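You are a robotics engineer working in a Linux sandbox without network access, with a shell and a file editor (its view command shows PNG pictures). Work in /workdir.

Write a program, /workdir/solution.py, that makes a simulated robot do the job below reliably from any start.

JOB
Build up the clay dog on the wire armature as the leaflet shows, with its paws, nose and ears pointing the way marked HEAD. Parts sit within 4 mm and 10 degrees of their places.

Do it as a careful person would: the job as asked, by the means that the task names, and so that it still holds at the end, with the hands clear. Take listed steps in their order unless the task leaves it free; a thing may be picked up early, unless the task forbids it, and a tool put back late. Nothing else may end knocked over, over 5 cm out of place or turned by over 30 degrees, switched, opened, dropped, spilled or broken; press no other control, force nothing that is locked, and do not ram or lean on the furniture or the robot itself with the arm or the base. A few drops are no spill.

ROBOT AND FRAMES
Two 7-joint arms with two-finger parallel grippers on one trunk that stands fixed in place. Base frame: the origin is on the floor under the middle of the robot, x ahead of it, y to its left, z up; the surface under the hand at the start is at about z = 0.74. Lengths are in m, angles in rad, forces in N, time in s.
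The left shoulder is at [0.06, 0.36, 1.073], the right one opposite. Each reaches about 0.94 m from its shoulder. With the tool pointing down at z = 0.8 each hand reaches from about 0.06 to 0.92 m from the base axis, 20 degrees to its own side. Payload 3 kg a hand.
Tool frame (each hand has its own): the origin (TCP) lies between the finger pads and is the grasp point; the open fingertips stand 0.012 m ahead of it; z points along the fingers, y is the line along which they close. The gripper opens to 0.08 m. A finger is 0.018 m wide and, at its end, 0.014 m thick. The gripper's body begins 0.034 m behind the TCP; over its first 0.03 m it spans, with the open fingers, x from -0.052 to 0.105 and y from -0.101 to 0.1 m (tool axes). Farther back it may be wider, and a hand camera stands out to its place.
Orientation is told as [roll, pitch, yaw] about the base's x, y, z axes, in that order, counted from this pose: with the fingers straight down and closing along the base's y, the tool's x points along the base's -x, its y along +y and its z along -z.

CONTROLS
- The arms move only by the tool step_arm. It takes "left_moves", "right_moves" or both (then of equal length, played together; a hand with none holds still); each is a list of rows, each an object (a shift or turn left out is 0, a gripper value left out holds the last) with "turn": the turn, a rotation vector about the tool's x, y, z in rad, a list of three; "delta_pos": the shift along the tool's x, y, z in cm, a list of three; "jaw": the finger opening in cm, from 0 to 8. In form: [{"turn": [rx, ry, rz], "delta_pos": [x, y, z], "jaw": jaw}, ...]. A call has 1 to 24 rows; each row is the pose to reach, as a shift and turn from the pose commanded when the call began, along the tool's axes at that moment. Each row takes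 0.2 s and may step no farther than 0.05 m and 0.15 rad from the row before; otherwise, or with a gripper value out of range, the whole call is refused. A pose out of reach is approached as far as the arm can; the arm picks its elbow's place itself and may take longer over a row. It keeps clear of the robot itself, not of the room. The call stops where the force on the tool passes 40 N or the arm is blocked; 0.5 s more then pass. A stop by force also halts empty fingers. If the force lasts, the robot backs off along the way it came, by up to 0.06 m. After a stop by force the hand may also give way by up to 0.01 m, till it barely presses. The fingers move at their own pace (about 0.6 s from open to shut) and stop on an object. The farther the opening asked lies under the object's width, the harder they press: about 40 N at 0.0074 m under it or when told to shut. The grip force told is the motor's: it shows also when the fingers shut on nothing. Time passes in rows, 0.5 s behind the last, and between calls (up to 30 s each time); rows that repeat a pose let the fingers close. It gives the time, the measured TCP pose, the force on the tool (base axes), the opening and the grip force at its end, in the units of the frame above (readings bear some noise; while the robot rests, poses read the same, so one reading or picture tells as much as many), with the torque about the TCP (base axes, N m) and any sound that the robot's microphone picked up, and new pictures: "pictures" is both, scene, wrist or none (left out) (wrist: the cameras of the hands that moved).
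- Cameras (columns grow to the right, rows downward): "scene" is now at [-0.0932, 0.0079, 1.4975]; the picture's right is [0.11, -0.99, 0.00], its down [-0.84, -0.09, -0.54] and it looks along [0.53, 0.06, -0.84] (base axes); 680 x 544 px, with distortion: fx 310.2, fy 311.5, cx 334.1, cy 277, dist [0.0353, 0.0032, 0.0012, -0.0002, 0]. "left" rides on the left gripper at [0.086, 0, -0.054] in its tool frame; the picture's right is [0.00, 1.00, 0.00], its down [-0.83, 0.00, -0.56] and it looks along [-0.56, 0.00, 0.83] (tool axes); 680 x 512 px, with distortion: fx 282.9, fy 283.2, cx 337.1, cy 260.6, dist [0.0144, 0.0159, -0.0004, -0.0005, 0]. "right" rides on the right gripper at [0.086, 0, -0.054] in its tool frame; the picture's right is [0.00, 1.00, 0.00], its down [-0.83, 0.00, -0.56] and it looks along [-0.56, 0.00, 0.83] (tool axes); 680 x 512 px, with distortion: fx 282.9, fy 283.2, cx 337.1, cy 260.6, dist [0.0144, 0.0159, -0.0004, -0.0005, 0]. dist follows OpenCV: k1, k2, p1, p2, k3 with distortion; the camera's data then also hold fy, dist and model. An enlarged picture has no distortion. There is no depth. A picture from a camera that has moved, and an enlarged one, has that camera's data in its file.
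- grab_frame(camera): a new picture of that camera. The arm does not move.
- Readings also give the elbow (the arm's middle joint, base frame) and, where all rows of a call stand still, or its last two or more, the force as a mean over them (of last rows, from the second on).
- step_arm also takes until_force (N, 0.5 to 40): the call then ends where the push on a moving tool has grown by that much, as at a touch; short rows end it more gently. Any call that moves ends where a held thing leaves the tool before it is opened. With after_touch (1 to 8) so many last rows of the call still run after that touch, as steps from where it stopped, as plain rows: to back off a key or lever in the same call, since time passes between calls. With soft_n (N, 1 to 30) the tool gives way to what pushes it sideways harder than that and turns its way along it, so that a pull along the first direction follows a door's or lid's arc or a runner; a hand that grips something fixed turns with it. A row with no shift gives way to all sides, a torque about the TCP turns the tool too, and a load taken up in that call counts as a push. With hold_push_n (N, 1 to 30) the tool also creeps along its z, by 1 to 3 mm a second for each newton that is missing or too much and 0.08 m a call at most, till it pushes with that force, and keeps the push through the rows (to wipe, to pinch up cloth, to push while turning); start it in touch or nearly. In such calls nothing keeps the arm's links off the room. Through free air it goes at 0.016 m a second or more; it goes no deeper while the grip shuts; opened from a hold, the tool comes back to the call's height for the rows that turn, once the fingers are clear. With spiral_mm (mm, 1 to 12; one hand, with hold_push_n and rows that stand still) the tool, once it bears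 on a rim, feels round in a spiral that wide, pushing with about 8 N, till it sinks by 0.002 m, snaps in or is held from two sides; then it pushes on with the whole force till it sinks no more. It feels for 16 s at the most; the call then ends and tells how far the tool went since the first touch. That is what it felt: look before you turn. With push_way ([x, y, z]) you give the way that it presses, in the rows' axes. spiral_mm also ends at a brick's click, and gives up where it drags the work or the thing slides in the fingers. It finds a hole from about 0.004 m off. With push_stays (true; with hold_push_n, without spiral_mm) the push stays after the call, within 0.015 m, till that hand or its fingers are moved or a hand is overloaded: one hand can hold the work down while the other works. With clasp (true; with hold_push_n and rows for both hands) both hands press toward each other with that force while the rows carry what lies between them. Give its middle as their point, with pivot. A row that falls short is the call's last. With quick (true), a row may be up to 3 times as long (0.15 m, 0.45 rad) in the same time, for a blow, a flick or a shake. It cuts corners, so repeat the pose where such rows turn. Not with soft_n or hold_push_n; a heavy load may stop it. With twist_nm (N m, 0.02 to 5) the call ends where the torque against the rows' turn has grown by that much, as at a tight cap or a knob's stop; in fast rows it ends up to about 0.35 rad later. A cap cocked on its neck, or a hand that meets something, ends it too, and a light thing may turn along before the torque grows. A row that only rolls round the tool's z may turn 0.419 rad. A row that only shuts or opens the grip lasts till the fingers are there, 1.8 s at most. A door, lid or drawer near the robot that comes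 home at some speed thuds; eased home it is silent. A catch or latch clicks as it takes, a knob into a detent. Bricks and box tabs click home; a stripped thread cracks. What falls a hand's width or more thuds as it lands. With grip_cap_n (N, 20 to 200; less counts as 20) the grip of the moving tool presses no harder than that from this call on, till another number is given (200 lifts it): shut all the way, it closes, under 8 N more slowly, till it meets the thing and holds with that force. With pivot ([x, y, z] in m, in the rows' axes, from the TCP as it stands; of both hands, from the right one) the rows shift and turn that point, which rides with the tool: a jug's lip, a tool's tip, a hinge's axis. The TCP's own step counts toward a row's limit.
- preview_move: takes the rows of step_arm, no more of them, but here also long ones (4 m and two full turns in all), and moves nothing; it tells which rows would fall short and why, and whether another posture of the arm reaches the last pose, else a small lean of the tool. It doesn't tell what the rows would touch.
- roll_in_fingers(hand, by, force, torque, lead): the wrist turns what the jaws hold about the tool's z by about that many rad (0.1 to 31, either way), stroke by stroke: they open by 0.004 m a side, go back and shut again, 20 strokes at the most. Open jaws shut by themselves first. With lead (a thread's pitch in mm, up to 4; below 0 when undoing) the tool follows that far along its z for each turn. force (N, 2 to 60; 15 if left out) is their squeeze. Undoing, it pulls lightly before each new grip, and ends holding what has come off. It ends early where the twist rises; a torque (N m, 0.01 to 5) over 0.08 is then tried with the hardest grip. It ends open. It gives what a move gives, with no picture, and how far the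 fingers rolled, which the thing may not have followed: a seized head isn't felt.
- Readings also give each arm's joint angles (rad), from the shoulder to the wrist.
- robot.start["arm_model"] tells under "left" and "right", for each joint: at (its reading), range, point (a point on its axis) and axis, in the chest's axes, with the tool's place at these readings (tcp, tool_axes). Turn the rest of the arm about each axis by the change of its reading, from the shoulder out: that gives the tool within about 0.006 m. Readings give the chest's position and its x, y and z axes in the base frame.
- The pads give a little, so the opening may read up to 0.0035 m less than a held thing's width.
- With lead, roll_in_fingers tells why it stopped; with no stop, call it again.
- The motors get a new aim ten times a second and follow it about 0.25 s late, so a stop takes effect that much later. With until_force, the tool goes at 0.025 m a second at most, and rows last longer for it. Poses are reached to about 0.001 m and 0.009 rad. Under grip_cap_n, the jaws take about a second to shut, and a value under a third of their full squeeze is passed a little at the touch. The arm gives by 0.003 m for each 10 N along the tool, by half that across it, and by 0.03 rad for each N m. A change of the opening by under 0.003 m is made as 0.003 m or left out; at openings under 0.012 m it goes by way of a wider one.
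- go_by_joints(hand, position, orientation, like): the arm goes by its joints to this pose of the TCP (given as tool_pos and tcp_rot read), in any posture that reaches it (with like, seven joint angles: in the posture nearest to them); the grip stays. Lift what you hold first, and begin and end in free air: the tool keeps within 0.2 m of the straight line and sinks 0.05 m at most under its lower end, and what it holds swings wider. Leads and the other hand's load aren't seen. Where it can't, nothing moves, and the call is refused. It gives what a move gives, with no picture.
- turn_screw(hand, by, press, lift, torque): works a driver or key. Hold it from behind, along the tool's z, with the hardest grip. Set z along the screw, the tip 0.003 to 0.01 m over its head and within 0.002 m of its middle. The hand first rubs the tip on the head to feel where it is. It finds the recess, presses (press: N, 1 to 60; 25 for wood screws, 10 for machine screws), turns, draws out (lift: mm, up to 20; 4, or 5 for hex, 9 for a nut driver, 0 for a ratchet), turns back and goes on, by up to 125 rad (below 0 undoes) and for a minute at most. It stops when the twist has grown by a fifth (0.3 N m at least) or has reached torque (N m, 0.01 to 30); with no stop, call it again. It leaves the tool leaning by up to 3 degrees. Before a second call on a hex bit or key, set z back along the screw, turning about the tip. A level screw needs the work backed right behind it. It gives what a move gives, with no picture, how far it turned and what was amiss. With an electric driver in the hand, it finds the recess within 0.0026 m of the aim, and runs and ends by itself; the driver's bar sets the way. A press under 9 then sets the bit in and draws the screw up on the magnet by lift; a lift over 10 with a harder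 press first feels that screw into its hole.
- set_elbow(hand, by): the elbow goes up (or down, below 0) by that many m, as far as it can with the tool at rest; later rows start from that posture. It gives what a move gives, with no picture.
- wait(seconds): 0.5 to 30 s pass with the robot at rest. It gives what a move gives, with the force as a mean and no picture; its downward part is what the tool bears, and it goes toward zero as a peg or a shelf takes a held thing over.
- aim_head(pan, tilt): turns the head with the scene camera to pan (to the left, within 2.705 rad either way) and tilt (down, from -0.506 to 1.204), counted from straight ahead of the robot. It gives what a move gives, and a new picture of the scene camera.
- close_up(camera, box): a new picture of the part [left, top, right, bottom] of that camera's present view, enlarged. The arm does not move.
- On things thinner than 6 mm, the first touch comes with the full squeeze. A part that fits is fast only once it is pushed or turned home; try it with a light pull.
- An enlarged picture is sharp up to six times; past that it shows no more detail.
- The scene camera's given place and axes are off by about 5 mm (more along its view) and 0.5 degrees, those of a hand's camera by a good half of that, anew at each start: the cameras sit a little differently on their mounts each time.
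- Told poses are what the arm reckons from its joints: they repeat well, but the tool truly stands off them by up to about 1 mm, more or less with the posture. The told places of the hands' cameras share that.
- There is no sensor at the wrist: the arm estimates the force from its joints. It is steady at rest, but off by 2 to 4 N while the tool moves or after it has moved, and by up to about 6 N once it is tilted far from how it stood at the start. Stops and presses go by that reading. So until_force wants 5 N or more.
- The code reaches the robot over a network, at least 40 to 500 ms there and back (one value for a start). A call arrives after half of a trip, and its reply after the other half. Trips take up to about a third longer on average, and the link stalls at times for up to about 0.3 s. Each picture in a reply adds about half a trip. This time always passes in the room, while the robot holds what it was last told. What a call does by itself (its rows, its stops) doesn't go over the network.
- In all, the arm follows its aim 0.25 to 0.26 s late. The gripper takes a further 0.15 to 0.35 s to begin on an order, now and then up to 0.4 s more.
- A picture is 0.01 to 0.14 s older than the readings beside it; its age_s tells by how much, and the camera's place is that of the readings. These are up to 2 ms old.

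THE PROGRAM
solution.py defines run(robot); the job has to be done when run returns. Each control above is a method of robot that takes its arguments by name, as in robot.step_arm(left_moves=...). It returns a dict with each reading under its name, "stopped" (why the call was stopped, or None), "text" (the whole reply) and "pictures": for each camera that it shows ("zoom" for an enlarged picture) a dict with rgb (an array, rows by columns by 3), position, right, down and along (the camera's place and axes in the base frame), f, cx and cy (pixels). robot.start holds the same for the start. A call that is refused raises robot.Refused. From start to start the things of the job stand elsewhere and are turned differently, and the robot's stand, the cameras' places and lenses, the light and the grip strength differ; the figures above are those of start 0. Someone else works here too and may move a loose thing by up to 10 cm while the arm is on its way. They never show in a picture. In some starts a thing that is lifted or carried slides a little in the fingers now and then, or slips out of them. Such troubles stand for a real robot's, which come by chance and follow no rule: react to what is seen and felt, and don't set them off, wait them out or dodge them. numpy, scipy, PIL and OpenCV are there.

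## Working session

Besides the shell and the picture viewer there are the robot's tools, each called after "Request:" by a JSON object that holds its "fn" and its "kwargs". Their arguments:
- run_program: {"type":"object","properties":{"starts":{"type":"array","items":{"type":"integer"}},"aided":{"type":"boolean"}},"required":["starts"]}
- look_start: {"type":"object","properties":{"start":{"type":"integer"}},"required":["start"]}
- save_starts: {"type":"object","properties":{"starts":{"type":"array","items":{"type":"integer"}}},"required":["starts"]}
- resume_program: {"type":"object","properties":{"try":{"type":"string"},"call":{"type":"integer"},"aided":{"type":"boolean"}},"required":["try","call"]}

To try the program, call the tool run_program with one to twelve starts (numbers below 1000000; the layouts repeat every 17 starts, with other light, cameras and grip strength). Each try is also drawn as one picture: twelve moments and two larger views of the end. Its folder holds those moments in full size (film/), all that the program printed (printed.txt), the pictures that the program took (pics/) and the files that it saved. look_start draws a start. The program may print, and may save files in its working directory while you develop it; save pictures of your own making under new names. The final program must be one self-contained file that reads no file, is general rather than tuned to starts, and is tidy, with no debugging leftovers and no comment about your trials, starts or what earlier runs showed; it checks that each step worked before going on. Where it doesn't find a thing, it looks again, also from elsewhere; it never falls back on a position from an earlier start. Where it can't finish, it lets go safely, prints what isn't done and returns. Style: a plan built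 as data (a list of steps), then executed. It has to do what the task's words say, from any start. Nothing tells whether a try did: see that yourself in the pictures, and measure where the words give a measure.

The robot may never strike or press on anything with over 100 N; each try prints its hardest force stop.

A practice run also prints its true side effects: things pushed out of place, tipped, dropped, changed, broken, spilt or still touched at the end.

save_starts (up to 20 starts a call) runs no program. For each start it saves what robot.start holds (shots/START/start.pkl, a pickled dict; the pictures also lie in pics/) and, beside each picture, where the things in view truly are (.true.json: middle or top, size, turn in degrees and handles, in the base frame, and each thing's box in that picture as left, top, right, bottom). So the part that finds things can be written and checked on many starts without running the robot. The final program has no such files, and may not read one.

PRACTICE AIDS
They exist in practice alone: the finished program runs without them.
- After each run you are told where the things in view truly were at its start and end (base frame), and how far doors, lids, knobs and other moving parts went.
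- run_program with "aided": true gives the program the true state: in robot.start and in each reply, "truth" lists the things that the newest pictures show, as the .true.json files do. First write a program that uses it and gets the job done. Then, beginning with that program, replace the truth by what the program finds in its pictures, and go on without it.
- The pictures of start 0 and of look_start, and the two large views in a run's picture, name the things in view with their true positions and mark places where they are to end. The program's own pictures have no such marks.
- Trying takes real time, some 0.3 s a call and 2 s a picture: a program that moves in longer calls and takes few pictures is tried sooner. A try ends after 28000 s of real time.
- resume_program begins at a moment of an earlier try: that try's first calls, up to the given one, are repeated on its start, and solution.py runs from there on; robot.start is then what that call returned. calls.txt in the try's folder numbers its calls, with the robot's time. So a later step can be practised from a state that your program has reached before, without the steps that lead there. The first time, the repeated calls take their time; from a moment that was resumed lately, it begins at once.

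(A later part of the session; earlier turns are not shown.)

View /workdir/v/end030_scene.png

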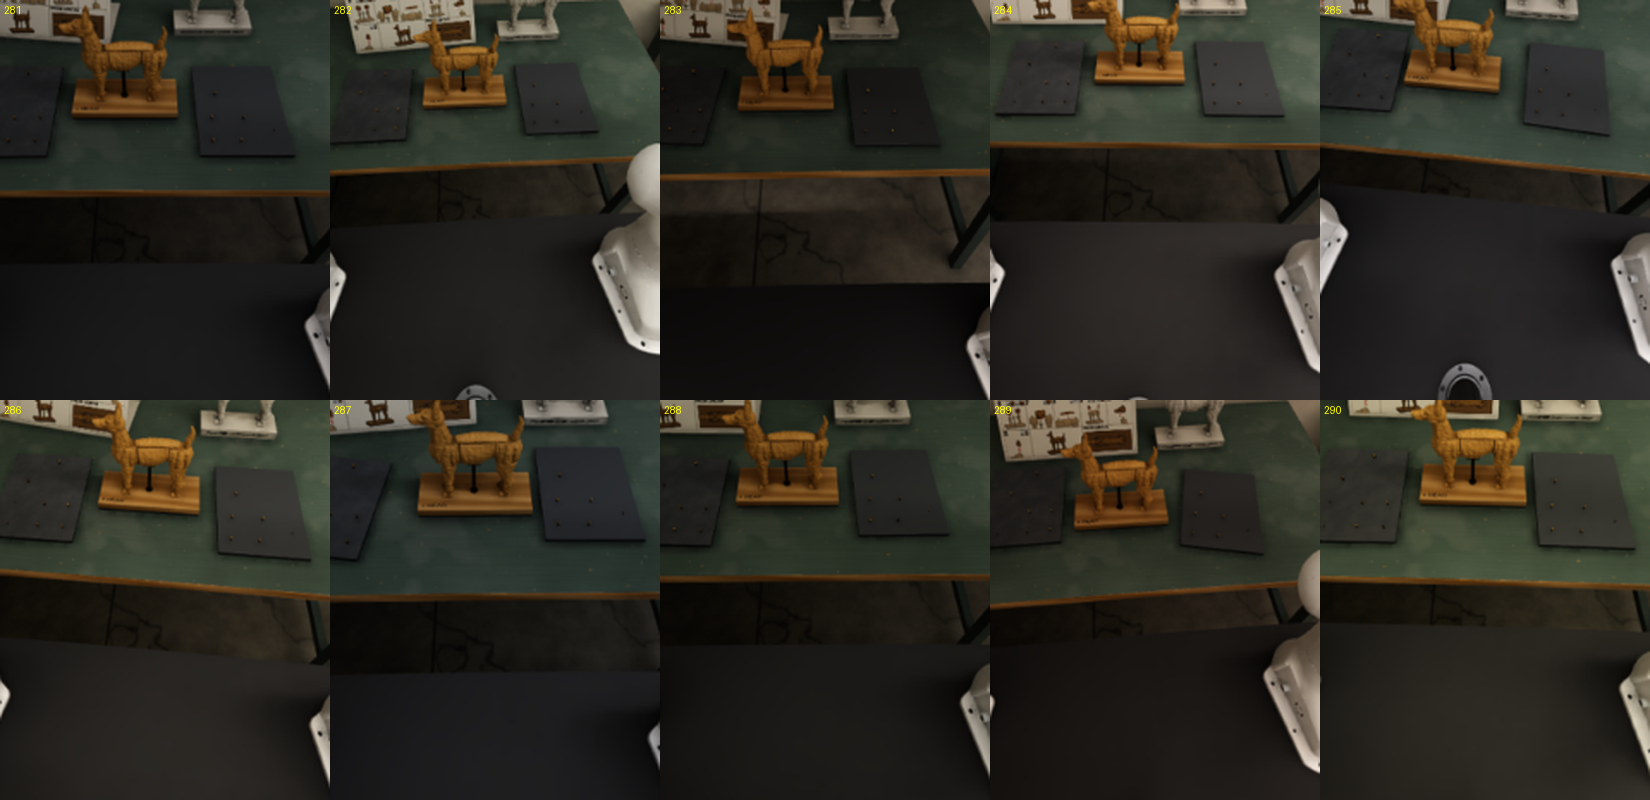

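View /workdir/v/end030_zoom0.png

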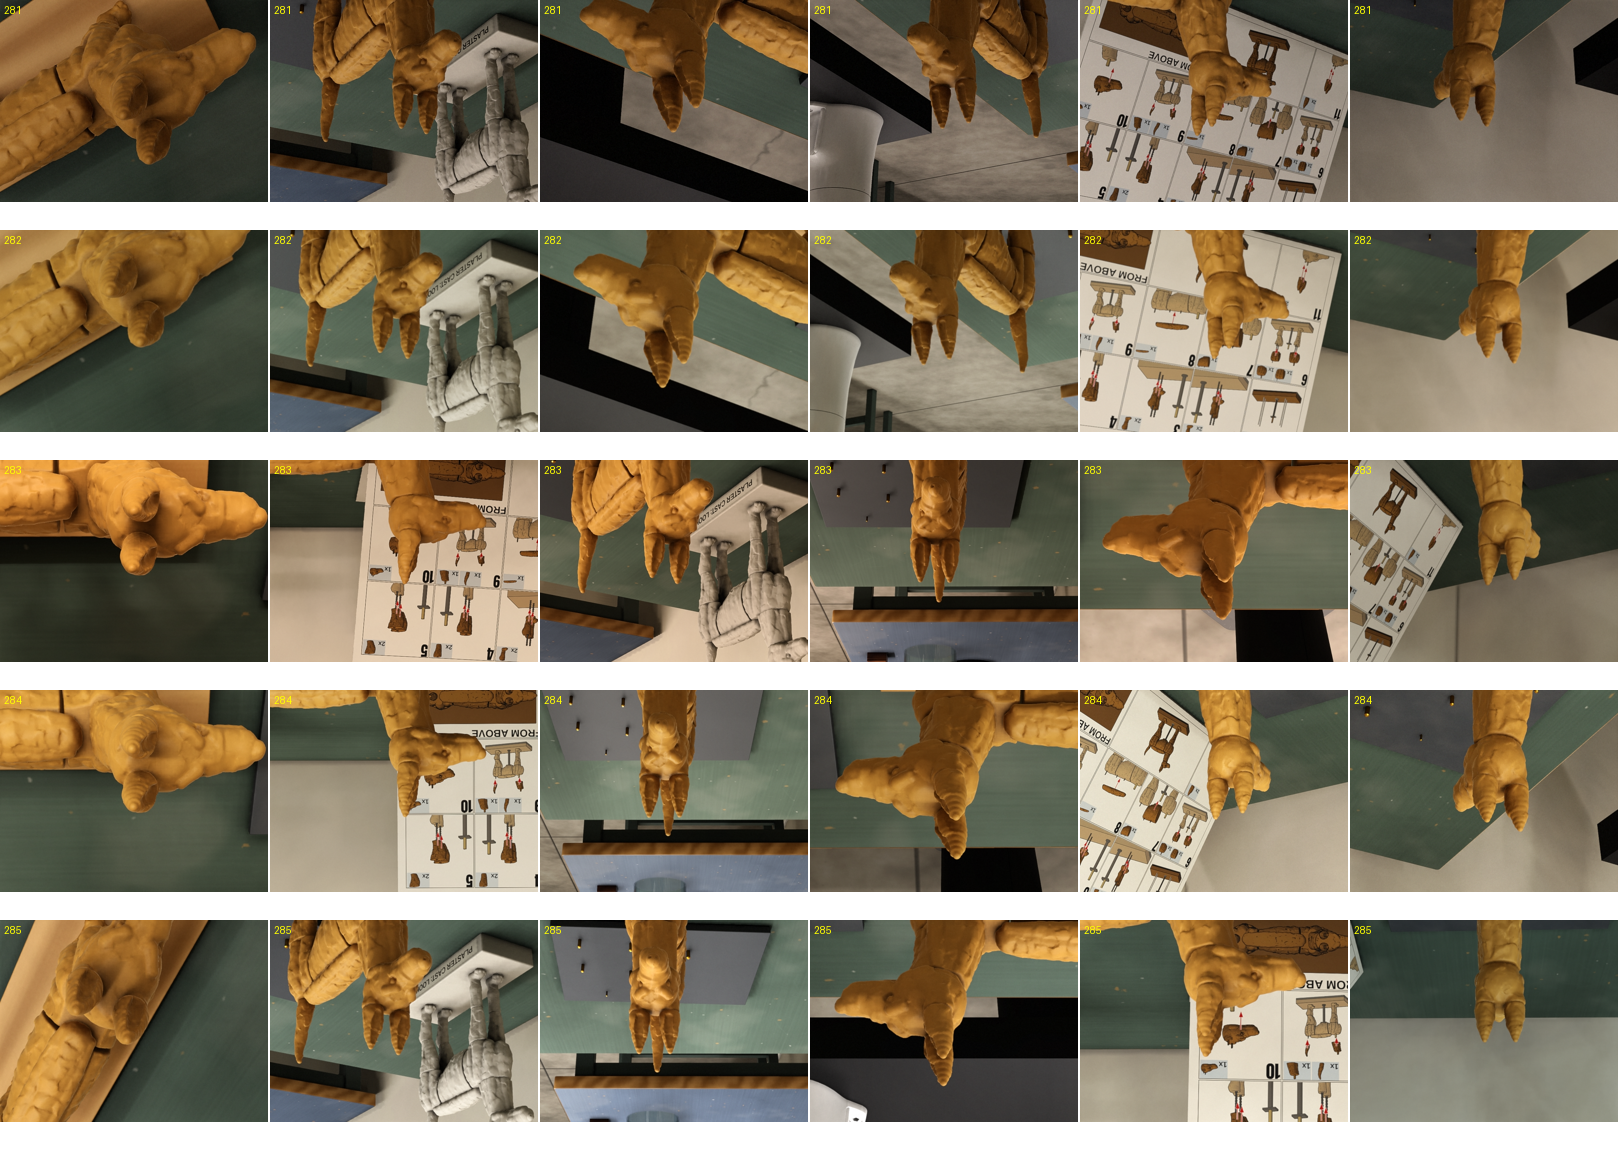

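View /workdir/v/end030_zoom1.png

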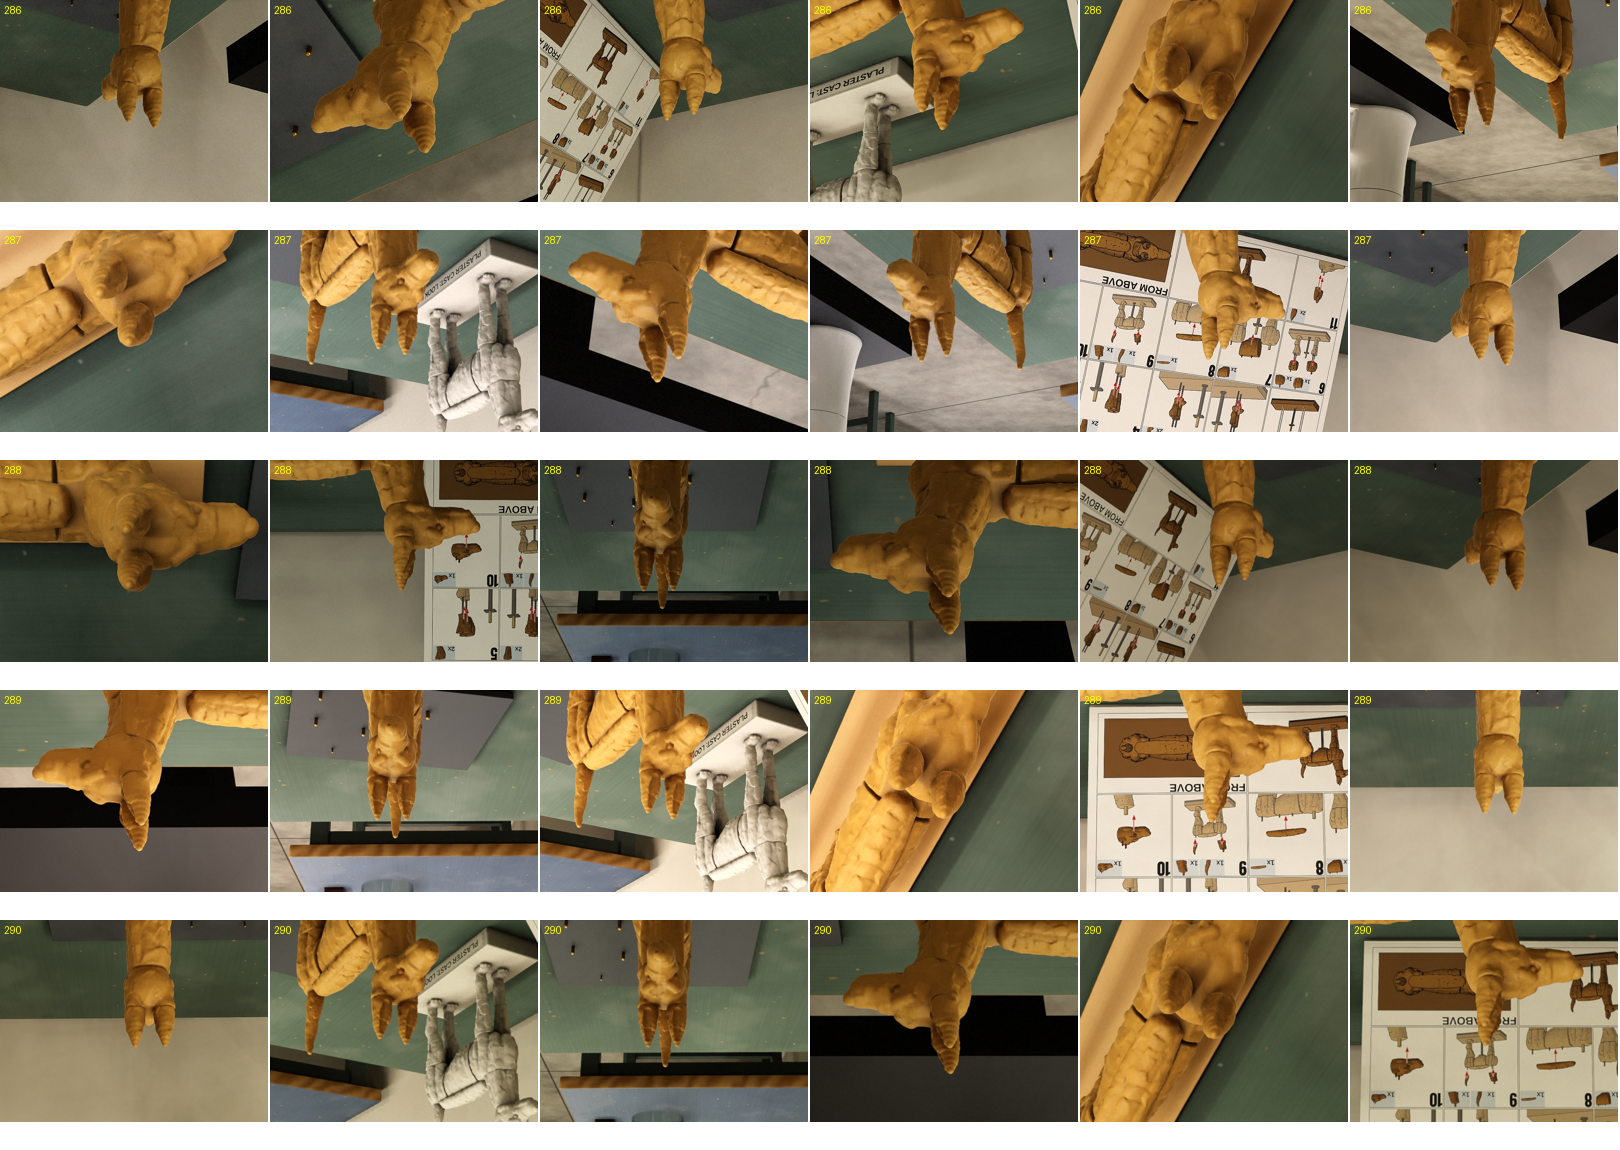

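```bash
cd /workdir; cmp solution.py dev/clean_030.py && echo same; grep -n -i -E "note\(|open\(|pickle|truth|debug|TODO|import |print\(|start [0-9]|trial|sleep" solution.py; sed -n 1,140p solution.py | cut -c1-130
```

```text
same
12:from collections import namedtuple
13:from contextlib import contextmanager, suppress
14:from functools import cached_property, lru_cache, partial
15:from itertools import product
17:import cv2
18:import numpy as np
19:from scipy import ndimage
20:from scipy.spatial import ConvexHull, cKDTree
21:from scipy.spatial.transform import Rotation
1454:    shape, trials = start.shape, {}
1457:        trials[Anywhere(shape, rest, min(0.02 * firmness, 0.012))] = max(1 / firmness - 4, 0) + 8 * max(repeats - 1, 0)
1458:    firsts = {trial: find_move(arms, start, trial, limit - extra) for trial, extra in trials.items()}
1460:        onward = {trial: cheapest_move(arms, [trial], goals, limit) for trial, extra in trials.items()
1461:                  if firsts[trial] or remaining > 1 and not extra}
1462:        ways = {trial: firsts[trial].cost + trials[trial] + (move.cost if move else 0)
1463:                for trial, move in onward.items() if firsts[trial] and (move or not goals)}
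1464:        for trial in sorted(ways, key=ways.get)[:3]:
1465:            move = best_spot(arms, firsts[trial], onward[trial], lambda stage: goals, spots, limit)
1468:        goals = [trial for trial, move in onward.items() if move]
1469:        trials = {trial: extra for trial, extra in trials.items() if trial not in goals}
2114:                print(f"Trying again, as {trouble}.")
2139:        print(f"All parts are on, but not turned straight: {', '.join(crooked)}." if crooked else "The dog is built.")
2141:        print(f"Stopped, as {reason}. Not done: {', '.join(step.part for step in steps)}.")
"""Builds the clay dog on its wire armature.

The hand cameras map the table, find the armature and tell each clay part by its outline. For each
step of PLAN a grip is sought that is free both where the part lies and at its seat; if there is
none, the part is first set down in a better way. The other hand's camera then measures how the part
sits in the fingers, the part is lowered onto its wire or peg, and its place is checked in pictures.

Lengths are in metres and angles in radians, unless noted. The armature's frame lies in the middle
of the board's top, with x toward HEAD. A part's frame lies between its holes on its underside, with
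the armature's axes once the part is in place.
"""
from collections import namedtuple
from contextlib import contextmanager, suppress
from functools import cached_property, lru_cache, partial
from itertools import product

import cv2
import numpy as np
from scipy import ndimage
from scipy.spatial import ConvexHull, cKDTree
from scipy.spatial.transform import Rotation

# The leaflet. Seats and the top of the wire or peg are in mm in the armature's frame; "on" names the
# part whose pegs carry this one. A part that "spins" may be put on any way round and turned afterwards.
Step = namedtuple("Step", "part seats peg_top on spins", defaults=[None, False])
PLAN = [
    Step("front paw", [(55, 14.5, 0), (55, -14.5, 0)], 139),
    Step("hind paw", [(-68, 14.5, 0), (-68, -14.5, 0)], 139),
    Step("upper foreleg", [(55, 14.5, 51.8), (55, -14.5, 51.8)], 139),
    Step("thigh", [(-68, 14.5, 54.1), (-68, -14.5, 54.1)], 139),
    Step("rump", [(-68, 0, 104.2)], 139),
    Step("breast", [(55, 0, 100.5)], 139),
    Step("ribcage", [(2, 0, 94.3)], 124),
    Step("back strip", [(-13.8, 0.5, 152.4)], 160, "ribcage"),
    Step("tail", [(-79.6, 0, 151.8)], 165.5, "rump"),
    Step("neck", [(63, 0, 152.3)], 172, "breast"),
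    Step("head", [(74, 0, 196.4)], 212, "neck", spins=True),
    Step("ear", [(70.7, 10.5, 225.6), (70.7, -10.5, 225.6)], 234.2, "head", spins=True),
]

# Moves are sought with ever more leeway: the highest cost, the height above its seat from which a part
# may slide down by itself, and how often it may be set down on the table first.
LEEWAYS = [(9, 0.02, 1), (14, 0.02, 3), (28, 0.06, 3)]
# The highest cost of a sure grip, and of one that will do for a move low over the table.
SURE, RISKIEST = 7, 26

# The workplace.
TABLE, MAT_TOP, BOARD_TOP, TALLEST = 0.740, 0.752, 0.768, 1.05
LEAFLET_WIDTH, LEAFLET_LEAN = 0.42, 0.29
PLINTH = np.array([0.22, 0.08, 0.03])
AREA = np.array([[0.14, -0.62], [0.98, 0.62]])
BOARD = np.array([[0.125, 0.055, 0], [-0.125, 0.055, 0], [-0.125, -0.055, 0], [0.125, -0.055, 0]])
WIRES = np.array([[0.055, 0.0145, 0], [0.055, -0.0145, 0], [-0.068, 0.0145, 0], [-0.068, -0.0145, 0]])
WIRE_TOP = 0.139
POST = np.array([0.002, 0, 0])
POST_BLOCKS = [(0.004, 0.004, 0, 0.091), (0.013, 0.01, 0.091, 0.094), (0.003, 0.003, 0.094, 0.124)]
TRAVEL = 1.19                           # height of the tool for long moves and for most pictures
SIDE_ROOM = 0.72                        # how far to either side the arms may go, as a wall may be near
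PARK_AT = np.array([0.36, 0.59, TRAVEL])
SHOW_HEIGHT = 1.17                      # where one hand shows a part to the other's camera

# The robot. The hand is a set of boxes in the tool frame: low corner, high corner, and the finger
# (-1 or 1) that the box moves with.
SIDE = {"left": 1, "right": -1}
OTHER = {"left": "right", "right": "left"}
HAND = [
    ((-0.009, 0, -0.008), (0.009, 0.015, 0.012), 1),
    ((-0.009, -0.015, -0.008), (0.009, 0, 0.012), -1),
    ((-0.0105, 0.003, -0.034), (0.0105, 0.027, -0.008), 1),
    ((-0.0105, -0.027, -0.034), (0.0105, -0.003, -0.008), -1),
    ((-0.021, -0.102, -0.06), (0.021, 0.102, -0.033), 0),
    ((-0.032, -0.104, -0.125), (0.032, 0.104, -0.06), 0),
    ((-0.052, -0.016, -0.078), (-0.03, 0.016, -0.042), 0),
    ((0.068, -0.014, -0.081), (0.106, 0.014, -0.046), 0),
    ((0.02, -0.006, -0.095), (0.08, 0.006, -0.072), 0),
    ((-0.048, -0.088, -0.16), (0.048, 0.088, -0.1), 0),
]
POINTING_DOWN = np.diag([-1.0, 1.0, -1.0])
CAMERA_AT = np.array([0.0865, 0, -0.054])
CAMERA_AXES = np.array([[0, 1, 0], [-0.8271, 0, -0.5622], [-0.5622, 0, 0.8271]]).T
FULL_OPEN = 0.08
GRIP_FORCE = 25
UP = np.array([0.0, 0.0, 1.0])


# ---------------------------------------------------------------------------------------- geometry

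def pose(rotation=np.eye(3), position=np.zeros(3)):
    rotation, position = np.asarray(rotation), np.asarray(position)
    result = np.zeros(np.broadcast_shapes(rotation.shape[:-2], position.shape[:-1]) + (4, 4))
    result[..., :3, :3], result[..., :3, 3], result[..., 3, 3] = rotation, position, 1
    return result


def inverse(frame):
    back = np.swapaxes(frame[..., :3, :3], -1, -2)
    return pose(back, -(back @ frame[..., :3, 3:])[..., 0])


def apply(frame, points):
    if frame.ndim == 2:
        return points @ frame[:3, :3].T + frame[:3, 3]
    return points @ np.swapaxes(frame[:, :3, :3], 1, 2) + frame[:, None, :3, 3]


def turn(vector):
    return Rotation.from_rotvec(vector).as_matrix()


def turn_z(angle):
    return turn(np.multiply.outer(angle, UP))


def turn_vector(rotation):
    return Rotation.from_matrix(rotation).as_rotvec()


def heading(frame):
    return np.arctan2(frame[1, 0] - frame[0, 1], frame[0, 0] + frame[1, 1])


def raised(frame, height):
    return pose(position=np.multiply.outer(height, UP)) @ frame


def unit(vectors):
    return vectors / (np.linalg.norm(vectors, axis=-1, keepdims=True) + 1e-15)


def circle(count):
    angles = 2 * np.pi * np.arange(count) / count
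    return np.c_[np.cos(angles), np.sin(angles)]


def sphere(count):
    """Directions spread evenly, the first one straight up."""
    heights, angles = np.linspace(1, -1, count), 2.39996 * np.arange(count)
    return np.c_[np.sqrt(1 - heights ** 2)[:, None] * np.c_[np.cos(angles), np.sin(angles)], heights]
```

```bash
cd /workdir; cat src/m_robot.py src/f_scene.py
```

```text
# ------------------------------------------------------------------------------------------ motion

class Trouble(Exception):
    """An attempt has failed in a way that another attempt may mend."""


class Unfinished(Exception):
    """The job cannot be carried on."""


class Body:
    """Moves the arms and takes pictures."""

    def __init__(self, robot):
        self.robot, self.reading = robot, robot.start
        self.arms = {hand: Arm(robot.start, hand) for hand in SIDE}
        self.cameras = {hand: Camera(robot.start["pictures"][hand]) for hand in SIDE}
        self.parked = set()

    def tool(self, hand):
        rotation = Rotation.from_euler("xyz", self.reading[hand + "_tcp_rot"]).as_matrix()
        return pose(rotation @ POINTING_DOWN, self.reading[hand + "_tool_pos"])

    def opening(self, hand):
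        return self.reading[hand + "_grip_width"]

    def holds(self, hand):
        return self.opening(hand) > 0.004 and self.reading[hand + "_grip_force"] > 5

    def joints(self, hand):
        return np.array(self.reading[hand + "_joint angles"])

    def wait(self, seconds=0.5):
        self.reading = self.robot.wait(seconds=seconds)

    def slide(self, hand, *goals, step=0.04, jaw=None, **options):
        """Moves in straight lines through the goals. Gives the reason for a stop, or None."""
        self.parked.discard(hand)
        corners = (self.tool(hand),) + goals
        way = np.concatenate([between(start, goal, step) for start, goal in zip(corners, goals)])
        for first in range(0, len(way), 22):
            rows = [{"turn": turn_vector(row[:3, :3]).tolist(), "delta_pos": (100 * row[:3, 3]).tolist()}
                    for row in inverse(self.tool(hand)) @ way[first:first + 22]]
            if jaw is not None:
                rows[0]["jaw"] = 100 * float(min(jaw, FULL_OPEN))
            self.reading = self.robot.step_arm(**{hand + "_moves": rows}, **options)
            if self.reading["stopped"]:
                return self.reading["stopped"]
        return None

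    def reach(self, hand, *goals, **options):
        """Slides through the goals, and makes sure that the last one is reached."""
        for way in (goals, goals[-1:]):
            stopped = self.slide(hand, *way, **options)
            miss = inverse(goals[-1]) @ self.tool(hand)
            if stopped:
                break
            if np.linalg.norm(miss[:3, 3]) < 0.002 and np.linalg.norm(turn_vector(miss[:3, :3])) < 0.02:
                return
        raise Trouble(f"the {hand} hand did not get there: {stopped or 'out of reach'}")

    def come_down(self, hand, joints, tool, height, **options):
        """Goes by way of a posture at travel height to that height over a pose."""
        self.travel(hand, joints)
        clear, goal = way_up(self.arms[hand], tool[None])[0, 0], raised(tool, height)
        self.reach(hand, *([clear] if clear[2, 3] > goal[2, 3] else []), goal, **options)

    def set_jaw(self, hand, opening):
        row = {"jaw": 100 * float(min(opening, FULL_OPEN))}
        self.reading = self.robot.step_arm(**{hand + "_moves": [row]}, grip_cap_n=GRIP_FORCE)
        self.wait()

    def rise(self, hand):
        """Goes straight up until the hand is clear of all that stands on the table."""
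        tool = self.tool(hand)
        if tool[2, 3] < TRAVEL - 0.03:
            return self.slide(hand, *way_up(self.arms[hand], tool[None])[0])
        return None

    def swing(self, hand, joints):
        """Goes by the joints to a posture at travel height, if need be by way of easier ones."""
        self.parked.discard(hand)
        arm = self.arms[hand]
        home = arm.best(pose(facing(0), [[0.5, 0.3 * SIDE[hand], TRAVEL + 0.05]]))[0][0]
        stops = [np.r_[home[:6], end[6]] for end in (self.joints(hand), joints)]
        routes = [joints], [home, joints], stops + [(stops[1] + joints) / 2, joints]

        def overreach(route):
            return arm.overreach(np.linspace([self.joints(hand)] + route[:-1], route, 12).reshape(-1, 7)).max() // 0.01
        for route in sorted(routes, key=overreach):
            try:
                for stop in route:
                    goal = arm.forward(stop[None])[0][0]
                    angles = Rotation.from_matrix(goal[:3, :3] @ POINTING_DOWN).as_euler("xyz")
                    self.reading = self.robot.go_by_joints(hand=hand, position=goal[:3, 3].tolist(),
                                                           orientation=angles.tolist(), like=stop.tolist())
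                    if self.reading["stopped"]:
                        raise Trouble(f"the {hand} arm was stopped on its way: {self.reading['stopped']}")
                return
            except self.robot.Refused:
                continue
        raise Trouble(f"the {hand} arm found no way")

    def park(self, hand):
        if hand not in self.parked:
            self.rise(hand)
            self.swing(hand, self.arms[hand].parked)
            self.parked.add(hand)

    def travel(self, hand, joints):
        """Takes one arm to a posture at travel height, with the other out of the way."""
        self.rise(hand)
        self.park(OTHER[hand])
        self.swing(hand, joints)

    def picture(self, hand, target, radius, fingers=False):
        """An enlarged picture of a ball around the target; the fingers are left out unless asked for."""
        camera, tool = self.cameras[hand], self.tool(hand)
        box = camera.box(apply(inverse(tool), target), radius, fingers)
        shot = self.robot.close_up(camera=hand, box=box)["pictures"]["zoom"]
        return Picture(shot, camera, (tool, self.opening(hand)) if fingers else None)

    def viewpoints(self, target, count, relief, elevations=(42, 55, 75)):
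        """Hands and postures at travel height that see the target from directions far apart."""
        options = []
        for hand, arm in self.arms.items():
            tools, ways = [], []
            for elevation in np.radians(elevations):
                for azimuth in np.radians(np.arange(0, 360, 30)):
                    axes = facing(azimuth, max(np.radians(52) - elevation, 0))
                    offset = axes @ CAMERA_AT
                    way = np.array([np.cos(azimuth), np.sin(azimuth), -np.tan(elevation)])
                    eye = target + way * (TRAVEL + offset[2] - target[2]) / way[2]
                    within = 0.2 < (eye - offset)[0] < 0.78 and abs(eye[1]) < 0.66
                    if within and not (relief and relief.hides(target, eye)):
                        tools.append(pose(axes, eye - offset))
                        ways.append(unit(way))
            if tools:
                joints, strain = arm.best(np.array(tools))
                strain[arm.cramped(joints)] = np.inf
                options += [(hand, *option) for option in zip(joints, strain, ways) if option[1] < 4]
        chosen = []
        while options and len(chosen) < count:
            def merit(option):
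                hand, _, strain, way = option
                apart = min([np.linalg.norm(way - other[3]) for other in chosen], default=1)
                new_hand = bool(chosen) and all(hand != other[0] for other in chosen)
                return apart + 0.5 * way[2] - 0.06 * strain - 0.12 * new_hand
            chosen.append(options.pop(int(np.argmax([merit(option) for option in options]))))
        return [(hand, joints) for hand, joints, _, _ in chosen]

    def look(self, targets, radius, count, relief=None, **options):
        """Pictures of each target from several sides, taken along a short round."""
        views = [(*view, target) for target in targets
                 for view in self.viewpoints(target, count, relief, **options)]
        pictures = []
        while views:
            effort = [np.abs(joints - self.joints(hand)).max() + 9 * (hand in self.parked)
                      for hand, joints, _ in views]
            hand, joints, target = views.pop(int(np.argmin(effort)))
            try:
                self.travel(hand, joints)
            except Trouble:
                continue
            self.wait()
            pictures.append(self.picture(hand, target, radius))
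        return pictures


def way_up(arm, tools):
    """For each tool pose the corners of its way to travel height: straight up, then over to the top."""
    clear = raised(tools, np.maximum(1.1 - tools[:, 2, 3], 0.02))
    return np.stack([clear, arm.above(tools)], 1)


# ------------------------------------------------------------------------------------------- scene

class Relief:
    """A map of heights in cells of 1 mm, beginning at a corner."""

    def __init__(self, heights, corner=AREA[0]):
        self.heights, self.corner, self.wider = heights, corner, {}

    @classmethod
    def level(cls, height, area=AREA):
        return cls(np.full(np.round(1000 * (area[1] - area[0])).astype(int), height, np.float32), area[0])

    def cells(self, points):
        index = (1000 * (points[..., :2] - self.corner) + 0.5).astype(np.int32)
        return index[..., 0].clip(0, len(self.heights) - 1), index[..., 1].clip(0, self.heights.shape[1] - 1)

    def at(self, points):
        return self.heights[self.cells(points)]

    def plus(self, *clouds):
        heights = self.heights.copy()
        for points in clouds:
            np.maximum.at(heights, self.cells(points), points[:, 2].astype(np.float32))
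        return Relief(heights, self.corner)

    def fill(self, corners, height):
        cv2.fillConvexPoly(self.heights, cv2.convexHull(np.stack(self.cells(corners)[::-1], 1)), height)
        self.wider.clear()

    def widened(self, margin):
        if margin not in self.wider:
            self.wider[margin] = Relief(cv2.dilate(self.heights, disc(1000 * margin)), self.corner)
        return self.wider[margin]

    def hides(self, target, eye):
        """Whether something stands between the eye and the surroundings of the target."""
        ray = target + np.outer(np.arange(0.045, 0.4, 0.004), unit(eye - target))
        return (self.at(ray) > ray[:, 2]).sum() > 2

    def touches(self, centres, radii):
        """For each set of balls, whether one of them reaches down into the relief."""
        spots = centres[:, :, None] + radii[:, None, None] * sphere(900)[420:]
        return (self.widened(0.006).at(spots) > spots[..., 2]).any((1, 2))


def armature_blocks(margin=0.0):
    """Points on the bottom and top of each wire and of each piece of the post."""
    blocks = [(foot, 0.0013, 0.0013, 0, WIRE_TOP) for foot in WIRES] + [(POST, *block) for block in POST_BLOCKS]
    return [foot + grid(np.linspace(-1, 1, 20) * (x + margin), np.linspace(-1, 1, 20) * (y + margin),
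                        [bottom - margin, top + margin]).reshape(-1, 3) for foot, x, y, bottom, top in blocks]


def prism(corners, top):
    return np.array([[*corner, height] for corner in corners for height in np.linspace(TABLE, top, 9)])


def dog_skin(shapes, steps):
    """Points on the parts of these steps when they are in place, in the armature's frame."""
    return np.vstack([shapes[step.part].skin + np.array(seat) / 1000 for step in steps for seat in step.seats])


class Scene:
    """What is known of the table: the fixed things, the loose parts, the parts already built in, and the
    spots where there has been trouble."""

    def __init__(self, pictures, armature, shapes):
        self.armature, self.shapes = armature, shapes
        self.loose, self.built, self.strays, self.screens = [], [], np.zeros((0, 3)), []
        self.troubled = []
        self.ground = Relief.level(TABLE)
        cells = grid(*map(np.arange, *AREA, [0.003] * 2), [TABLE + 0.006])[:, :, 0]
        table, mat, clay = (share_of_views(pictures, cells, test) for test in (
            lambda picture: picture.ground == 1, lambda picture: picture.ground == 2, lambda picture: picture.clay > 2))

        def patches(mask, core=True):
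            labels, count = ndimage.label(ndimage.binary_opening(mask, np.ones((5, 5))))
            return [cells[(labels == label) & core][:, :2].astype(np.float32) for label in range(1, count + 1)]
        self.edge = cv2.convexHull(max(patches(table + mat + clay > 0.7), key=len))
        for patch in patches(mat > 0.5):
            middle, size, angle = cv2.minAreaRect(patch)
            if min(size) > 0.06 and self.room(middle) > 0:
                corners = cv2.boxPoints((middle, (size[0] + 0.005, size[1] + 0.005), angle))
                self.ground.fill(corners, MAT_TOP)
                self.screens += [prism(side, MAT_TOP) for side in zip(corners, np.roll(corners, 1, 0))]
        self.ground.fill(apply(armature, BOARD), BOARD_TOP)
        covered = (table + mat < 0.2) & (self.ground.widened(0.01).at(cells) < BOARD_TOP - 0.001)
        for patch in patches(covered, ndimage.binary_opening(covered & (clay < 0.5), np.ones((2, 2)))):
            patch = patch[[max(self.room(spot), self.room(spot - [0.2, 0])) > 0.012 for spot in patch]]
            if len(patch) > 150:
                self.add_tall(cv2.convexHull(patch[patch[:, 0] < patch[:, 0].min() + 0.22])[:, 0])

    def add_tall(self, corners):
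        """Adds a tall thing with that footprint. The leaflet and the plaster cast are known by their width."""
        front = unit(min(np.roll(corners, -1, 0) - corners, key=lambda side: side[1]))
        axes = turn_z(np.arctan2(front[1], front[0]))
        along, depth = (corners @ axes[:2, :2]).T
        foot = along[depth < depth.min() + 0.02]
        if abs(np.ptp(foot) - PLINTH[0]) < 0.015:
            top = pose(axes, axes @ [foot.min() + np.ptp(foot) / 2, depth.min() + PLINTH[1] / 2, TABLE + PLINTH[2]])
            cast = Relief.level(TABLE).plus(*[apply(top, dog_skin(self.shapes, PLAN) * [way, 1, 1]) for way in (1, -1)])
            self.ground.fill(corners, top[2, 3])
            self.ground = Relief(np.maximum(self.ground.heights, cast.widened(0.005).heights))
        else:
            lean = LEAFLET_LEAN * (abs(np.ptp(foot) - LEAFLET_WIDTH) < 0.07)
            for height in np.arange(0, TALLEST - TABLE - 0.025, 0.01):
                self.ground.fill(corners + lean * height * axes[:2, 1], TABLE + 0.03 + height)
        self.screens.append(prism(corners, TALLEST))

    def room(self, spot):
        """How far a spot lies within the table's edge."""
        return cv2.pointPolygonTest(self.edge, (float(spot[0]), float(spot[1])), True)

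    def askew(self, frame):
        """By how much a pose is turned away from HEAD."""
        return heading(inverse(self.armature) @ frame)

    def crooked(self, part):
        return abs(self.askew(part.frame)) > np.radians(9)

    def called(self, name):
        return [part for part in self.loose if part.shape.name == name]

    def neighbours(self, things, reach):
        """The loose parts within reach of some parts or places, the nearest first."""
        tree = cKDTree(np.vstack([apply(thing.frame, thing.shape.skin) for thing in things]))
        gaps = {part: tree.query(part.skin[::10])[0].min() for part in self.loose
                if all(part.frame is not thing.frame for thing in things)}
        return sorted((part for part in gaps if gaps[part] < reach), key=gaps.get)

    def relief(self, without=None):
        """The heights of everything, with one loose part left out."""
        skins = [part.skin for part in self.loose + self.built if part is not without]
        return self.ground.plus(self.strays, apply(self.armature, np.vstack(armature_blocks())), *skins)

    def free_spots(self, place, near=False):
        """Level spots, within easy reach or near by, where the part from a place could be set down."""
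        heights = place.relief.widened(0.003).heights[::5, ::5]
        cells = np.dstack([AREA[0] + 0.005 * grid(*map(np.arange, heights.shape)), heights])
        level = ndimage.distance_transform_edt(ndimage.morphological_gradient(heights, 3) < 0.001) * 0.005
        clear = ndimage.distance_transform_edt(heights < MAT_TOP + 0.012) * 0.005
        aside = (np.abs(cells[..., :2] - [0.46, 0]) - [0.1, 0.3]).clip(0).sum(2)
        away = np.linalg.norm((cells - apply(place.frame, place.shape.centre))[..., :2], axis=2)
        merit = np.minimum(clear, 0.13) - 0.3 * aside - 0.02 * (heights > TABLE + 0.005) - 0.6 * near * away
        usable = (level > place.shape.radius + 0.01) & (heights < MAT_TOP + 0.001)
        usable &= away < 0.2 if near else aside < 0.25
        for spot in self.troubled:
            usable &= np.linalg.norm((cells - spot)[..., :2], axis=2) > 0.06
        spots = []
        for spot in cells[usable][np.argsort(-merit[usable])]:
            if all(np.linalg.norm(spot - other) > 0.12 - 0.05 * near for other in spots) and self.room(spot) > 0.08:
                spots.append(spot)
                if len(spots) == 4:
                    break
        return spots

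    def mark_blind(self, picture, target=None):
        """Marks in a picture what the fixed things and the dog may hide, of all or of a target."""
        blocks = [apply(self.armature, block) for block in armature_blocks(0.002)]
        for points in self.screens + blocks + [part.skin for part in self.built]:
            if target is None or (points.mean(0) - target)[:2] @ unit((picture.eye - target)[:2]) > 0.008:
                picture.blind |= picture.silhouette(points)
        picture.blind &= picture.ground != 1

    def carve(self, pictures, low, high):
        """The small cubes off the board, between two corners, that look like clay in all the pictures."""
        cells = grid(*map(np.arange, low, high, [0.003] * 2), [0]).reshape(-1, 3)
        cells[:, 2] = self.ground.widened(0.003).at(cells)
        cells = cells[cells[:, 2] < BOARD_TOP - 0.001].astype(np.float32)
        found = []
        for height in np.arange(TABLE + 0.003, TABLE + 0.095, 0.003):
            cubes = cells[cells[:, 2] < height - 0.002] * [1, 1, 0] + height * UP
            free, clay = np.zeros((2, len(cubes)), int)
            for picture in pictures:
                pixels, depth = picture.project(cubes)
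                shown = picture.shows(pixels)
                free += shown & (picture.nearest(picture.gap, pixels) * depth > 0.001 * picture.focal)
                clay += shown & (picture.nearest(picture.clay, pixels) > 2)
                cubes, free, clay = cubes[free < 2], free[free < 2], clay[free < 2]
            found.append(cubes[clay >= 3 + 5 * free])
        return np.vstack(found)

    def pins(self, pictures, low, high):
        """Points near the tops of the thin brass pins on the mats, between two corners."""
        cells = grid(*map(np.arange, low, high, [0.001] * 2), [MAT_TOP + 0.005]).reshape(-1, 3)
        cells = cells[np.abs(self.ground.at(cells) - MAT_TOP) < 0.001]
        cells = cells[share_of_views(pictures, cells, lambda picture: picture.clay > 2) > 0.7]
        for part in self.loose:
            cells = apart_from(part, cells)
        return cells + 0.003 * UP

    def unexplained(self, pictures, cubes):
        """The cubes that look like clay where neither a known part nor the board or the table's rim shows."""
        cubes = cubes[[self.room(cube) > 0.008 for cube in cubes]]
        board, votes = prism(apply(self.armature, BOARD)[:, :2], BOARD_TOP), np.zeros(len(cubes))
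        for picture in pictures:
            known = (picture.blind | picture.silhouette(board)).astype(np.uint8)
            for part in self.loose:
                part.shape.draw(known, picture.project(apply(part.frame, part.shape.vertices))[0])
            pixels, depth = picture.project(cubes)
            apart = picture.nearest(cv2.distanceTransform(1 - known, cv2.DIST_L2, 3), pixels) * depth / picture.focal
            votes += picture.shows(pixels) & (picture.nearest(picture.clay, pixels) > 2) & (apart > 0.002)
        return cubes[votes >= 2]

    def survey(self, pictures, low, high, target=None):
        """Finds anew the loose parts between two corners, and the pins and whatever else is there."""
        def within(points):
            return ((points[..., :2] > low) & (points[..., :2] < high)).all(-1)
        for picture in pictures:
            self.mark_blind(picture, target)
        cubes = self.carve(pictures, low - 0.03, high + 0.03)
        self.loose = [part for part in self.loose if not within(part.centre)]
        for part in self.loose:
            cubes = apart_from(part, cubes)
        pending, rest = lumps(cubes), np.zeros((0, 3))
        while pending:
            lump = pending.pop()
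            part = recognise(lump, pictures, self.shapes.values(), self.ground) if within(lump).any() else None
            if part is None or len(apart_from(part, lump)) > 0.95 * len(lump):
                rest = np.vstack([rest, lump[within(lump)]])
            else:
                self.loose.append(part)
                pending += lumps(apart_from(part, lump))
        rest = np.vstack([rest, self.pins(pictures, low, high)])
        self.strays = np.vstack([self.strays[~within(self.strays)], self.unexplained(pictures, rest) + 0.001 * UP])
```

Request:
{"fn": "run_program", "kwargs": {"starts": [279]}}

```text
start 279: the program ran to its end; ended at 3841 s after 1824 calls; force stops 0; side effects: none; picture: runs/031_start279/film.png
truly, at the start (base frame, m): clay front paw middle [0.547, 0.128, 0.766], turned -177.0 degrees; clay front paw middle [0.283, 0.243, 0.766], turned 68.0 degrees; clay hind paw middle [0.364, 0.058, 0.767], turned 46.0 degrees; clay hind paw middle [0.605, -0.225, 0.748], turned 95.0 degrees; clay upper foreleg middle [0.311, 0.514, 0.75], turned 180.0 degrees; clay upper foreleg middle [0.505, 0.492, 0.764], turned -141.0 degrees; clay thigh middle [0.512, -0.29, 0.765], turned -46.0 degrees; clay thigh middle [0.475, -0.195, 0.777], turned 70.0 degrees; clay breast middle [0.385, 0.534, 0.776], turned -7.0 degrees; clay rump middle [0.304, -0.325, 0.771], turned -37.0 degrees; clay ribcage middle [0.279, -0.016, 0.773], turned 20.0 degrees; clay back strip middle [0.514, -0.094, 0.76], turned 162.0 degrees; clay neck middle [0.362, 0.433, 0.782], turned 143.0 degrees; clay tail middle [0.439, -0.29, 0.77], turned -24.0 degrees; clay head middle [0.59, 0.212, 0.759], turned 47.0 degrees; clay ear middle [0.29,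 0.144, 0.755], turned 39.0 degrees
truly, at the end (base frame, m): clay front paw middle [0.464, 0.16, 0.794], turned -90.0 degrees; clay front paw middle [0.436, 0.159, 0.794], turned -87.0 degrees; clay hind paw middle [0.435, 0.031, 0.795], turned -91.0 degrees; clay upper foreleg middle [0.435, 0.154, 0.844], turned -89.0 degrees; clay thigh middle [0.436, 0.036, 0.847], turned -90.0 degrees; clay breast middle [0.45, 0.161, 0.904], turned -90.0 degrees; clay rump middle [0.45, 0.032, 0.903], turned -88.0 degrees; clay ribcage middle [0.45, 0.095, 0.895], turned -90.0 degrees; clay back strip middle [0.449, 0.087, 0.928], turned -90.0 degrees; clay neck middle [0.45, 0.169, 0.95], turned -90.0 degrees; clay tail middle [0.45, 0.018, 0.95], turned -90.0 degrees; clay head middle [0.45, 0.193, 0.983], turned -91.0 degrees; clay ear middle [0.439, 0.173, 1.008], turned -88.0 degrees; clay ear middle [0.459, 0.173, 1.008], turned -91.0 degrees
Trying again, as the fingers missed the upper foreleg.
The dog is built.
```

```bash
cd /workdir; cmp solution.py dev/clean_030.py && echo same; ls runs | tail -4; cat runs/031_start279/printed.txt
```

```text
same
030_start288
030_start289
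030_start290
031_start279
Trying again, as the fingers missed the upper foreleg.
The dog is built.
```

View /workdir/runs/031_start279/film.png

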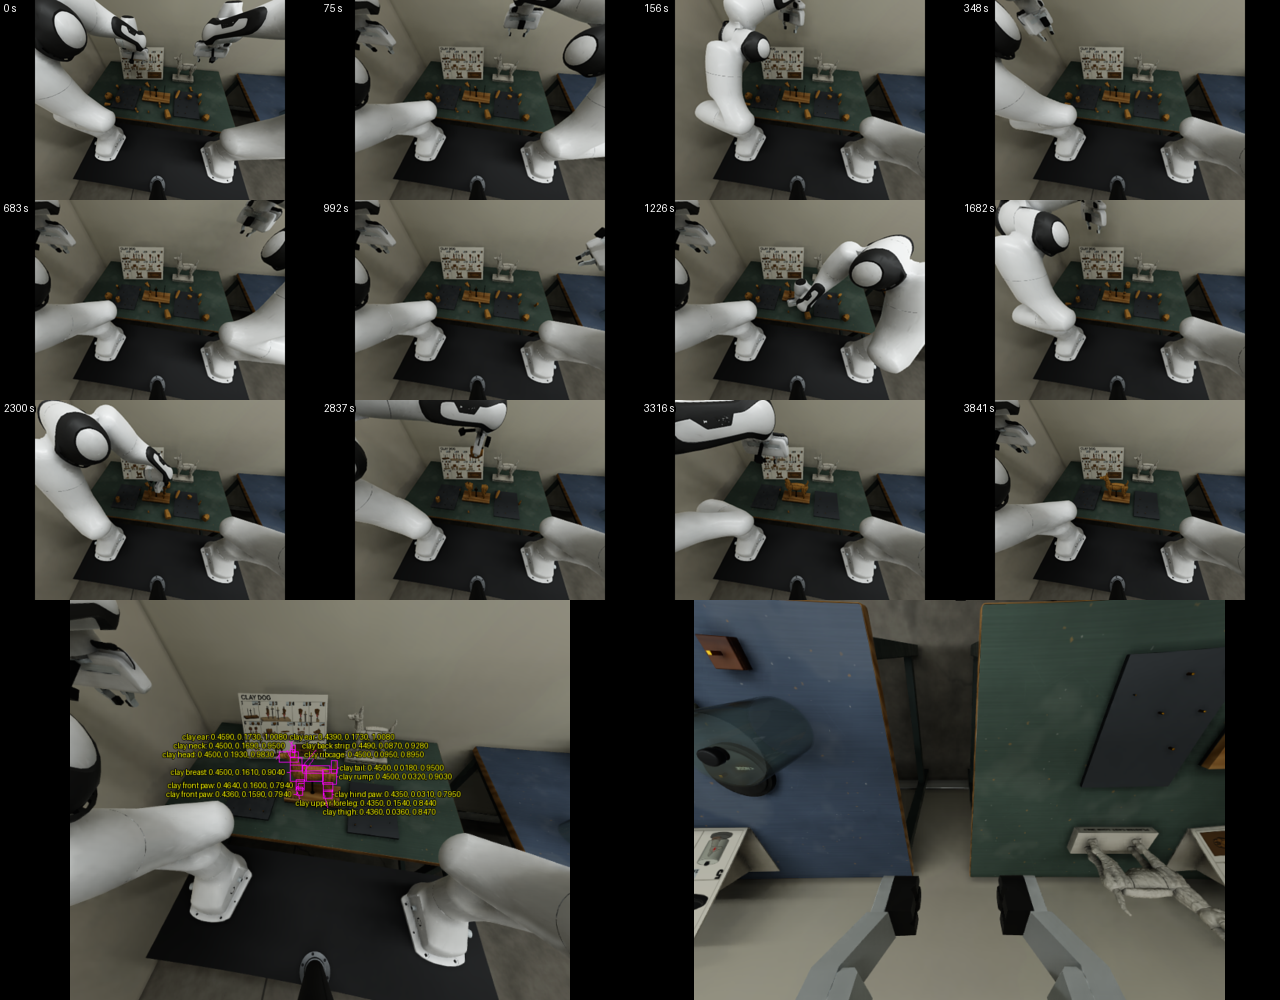

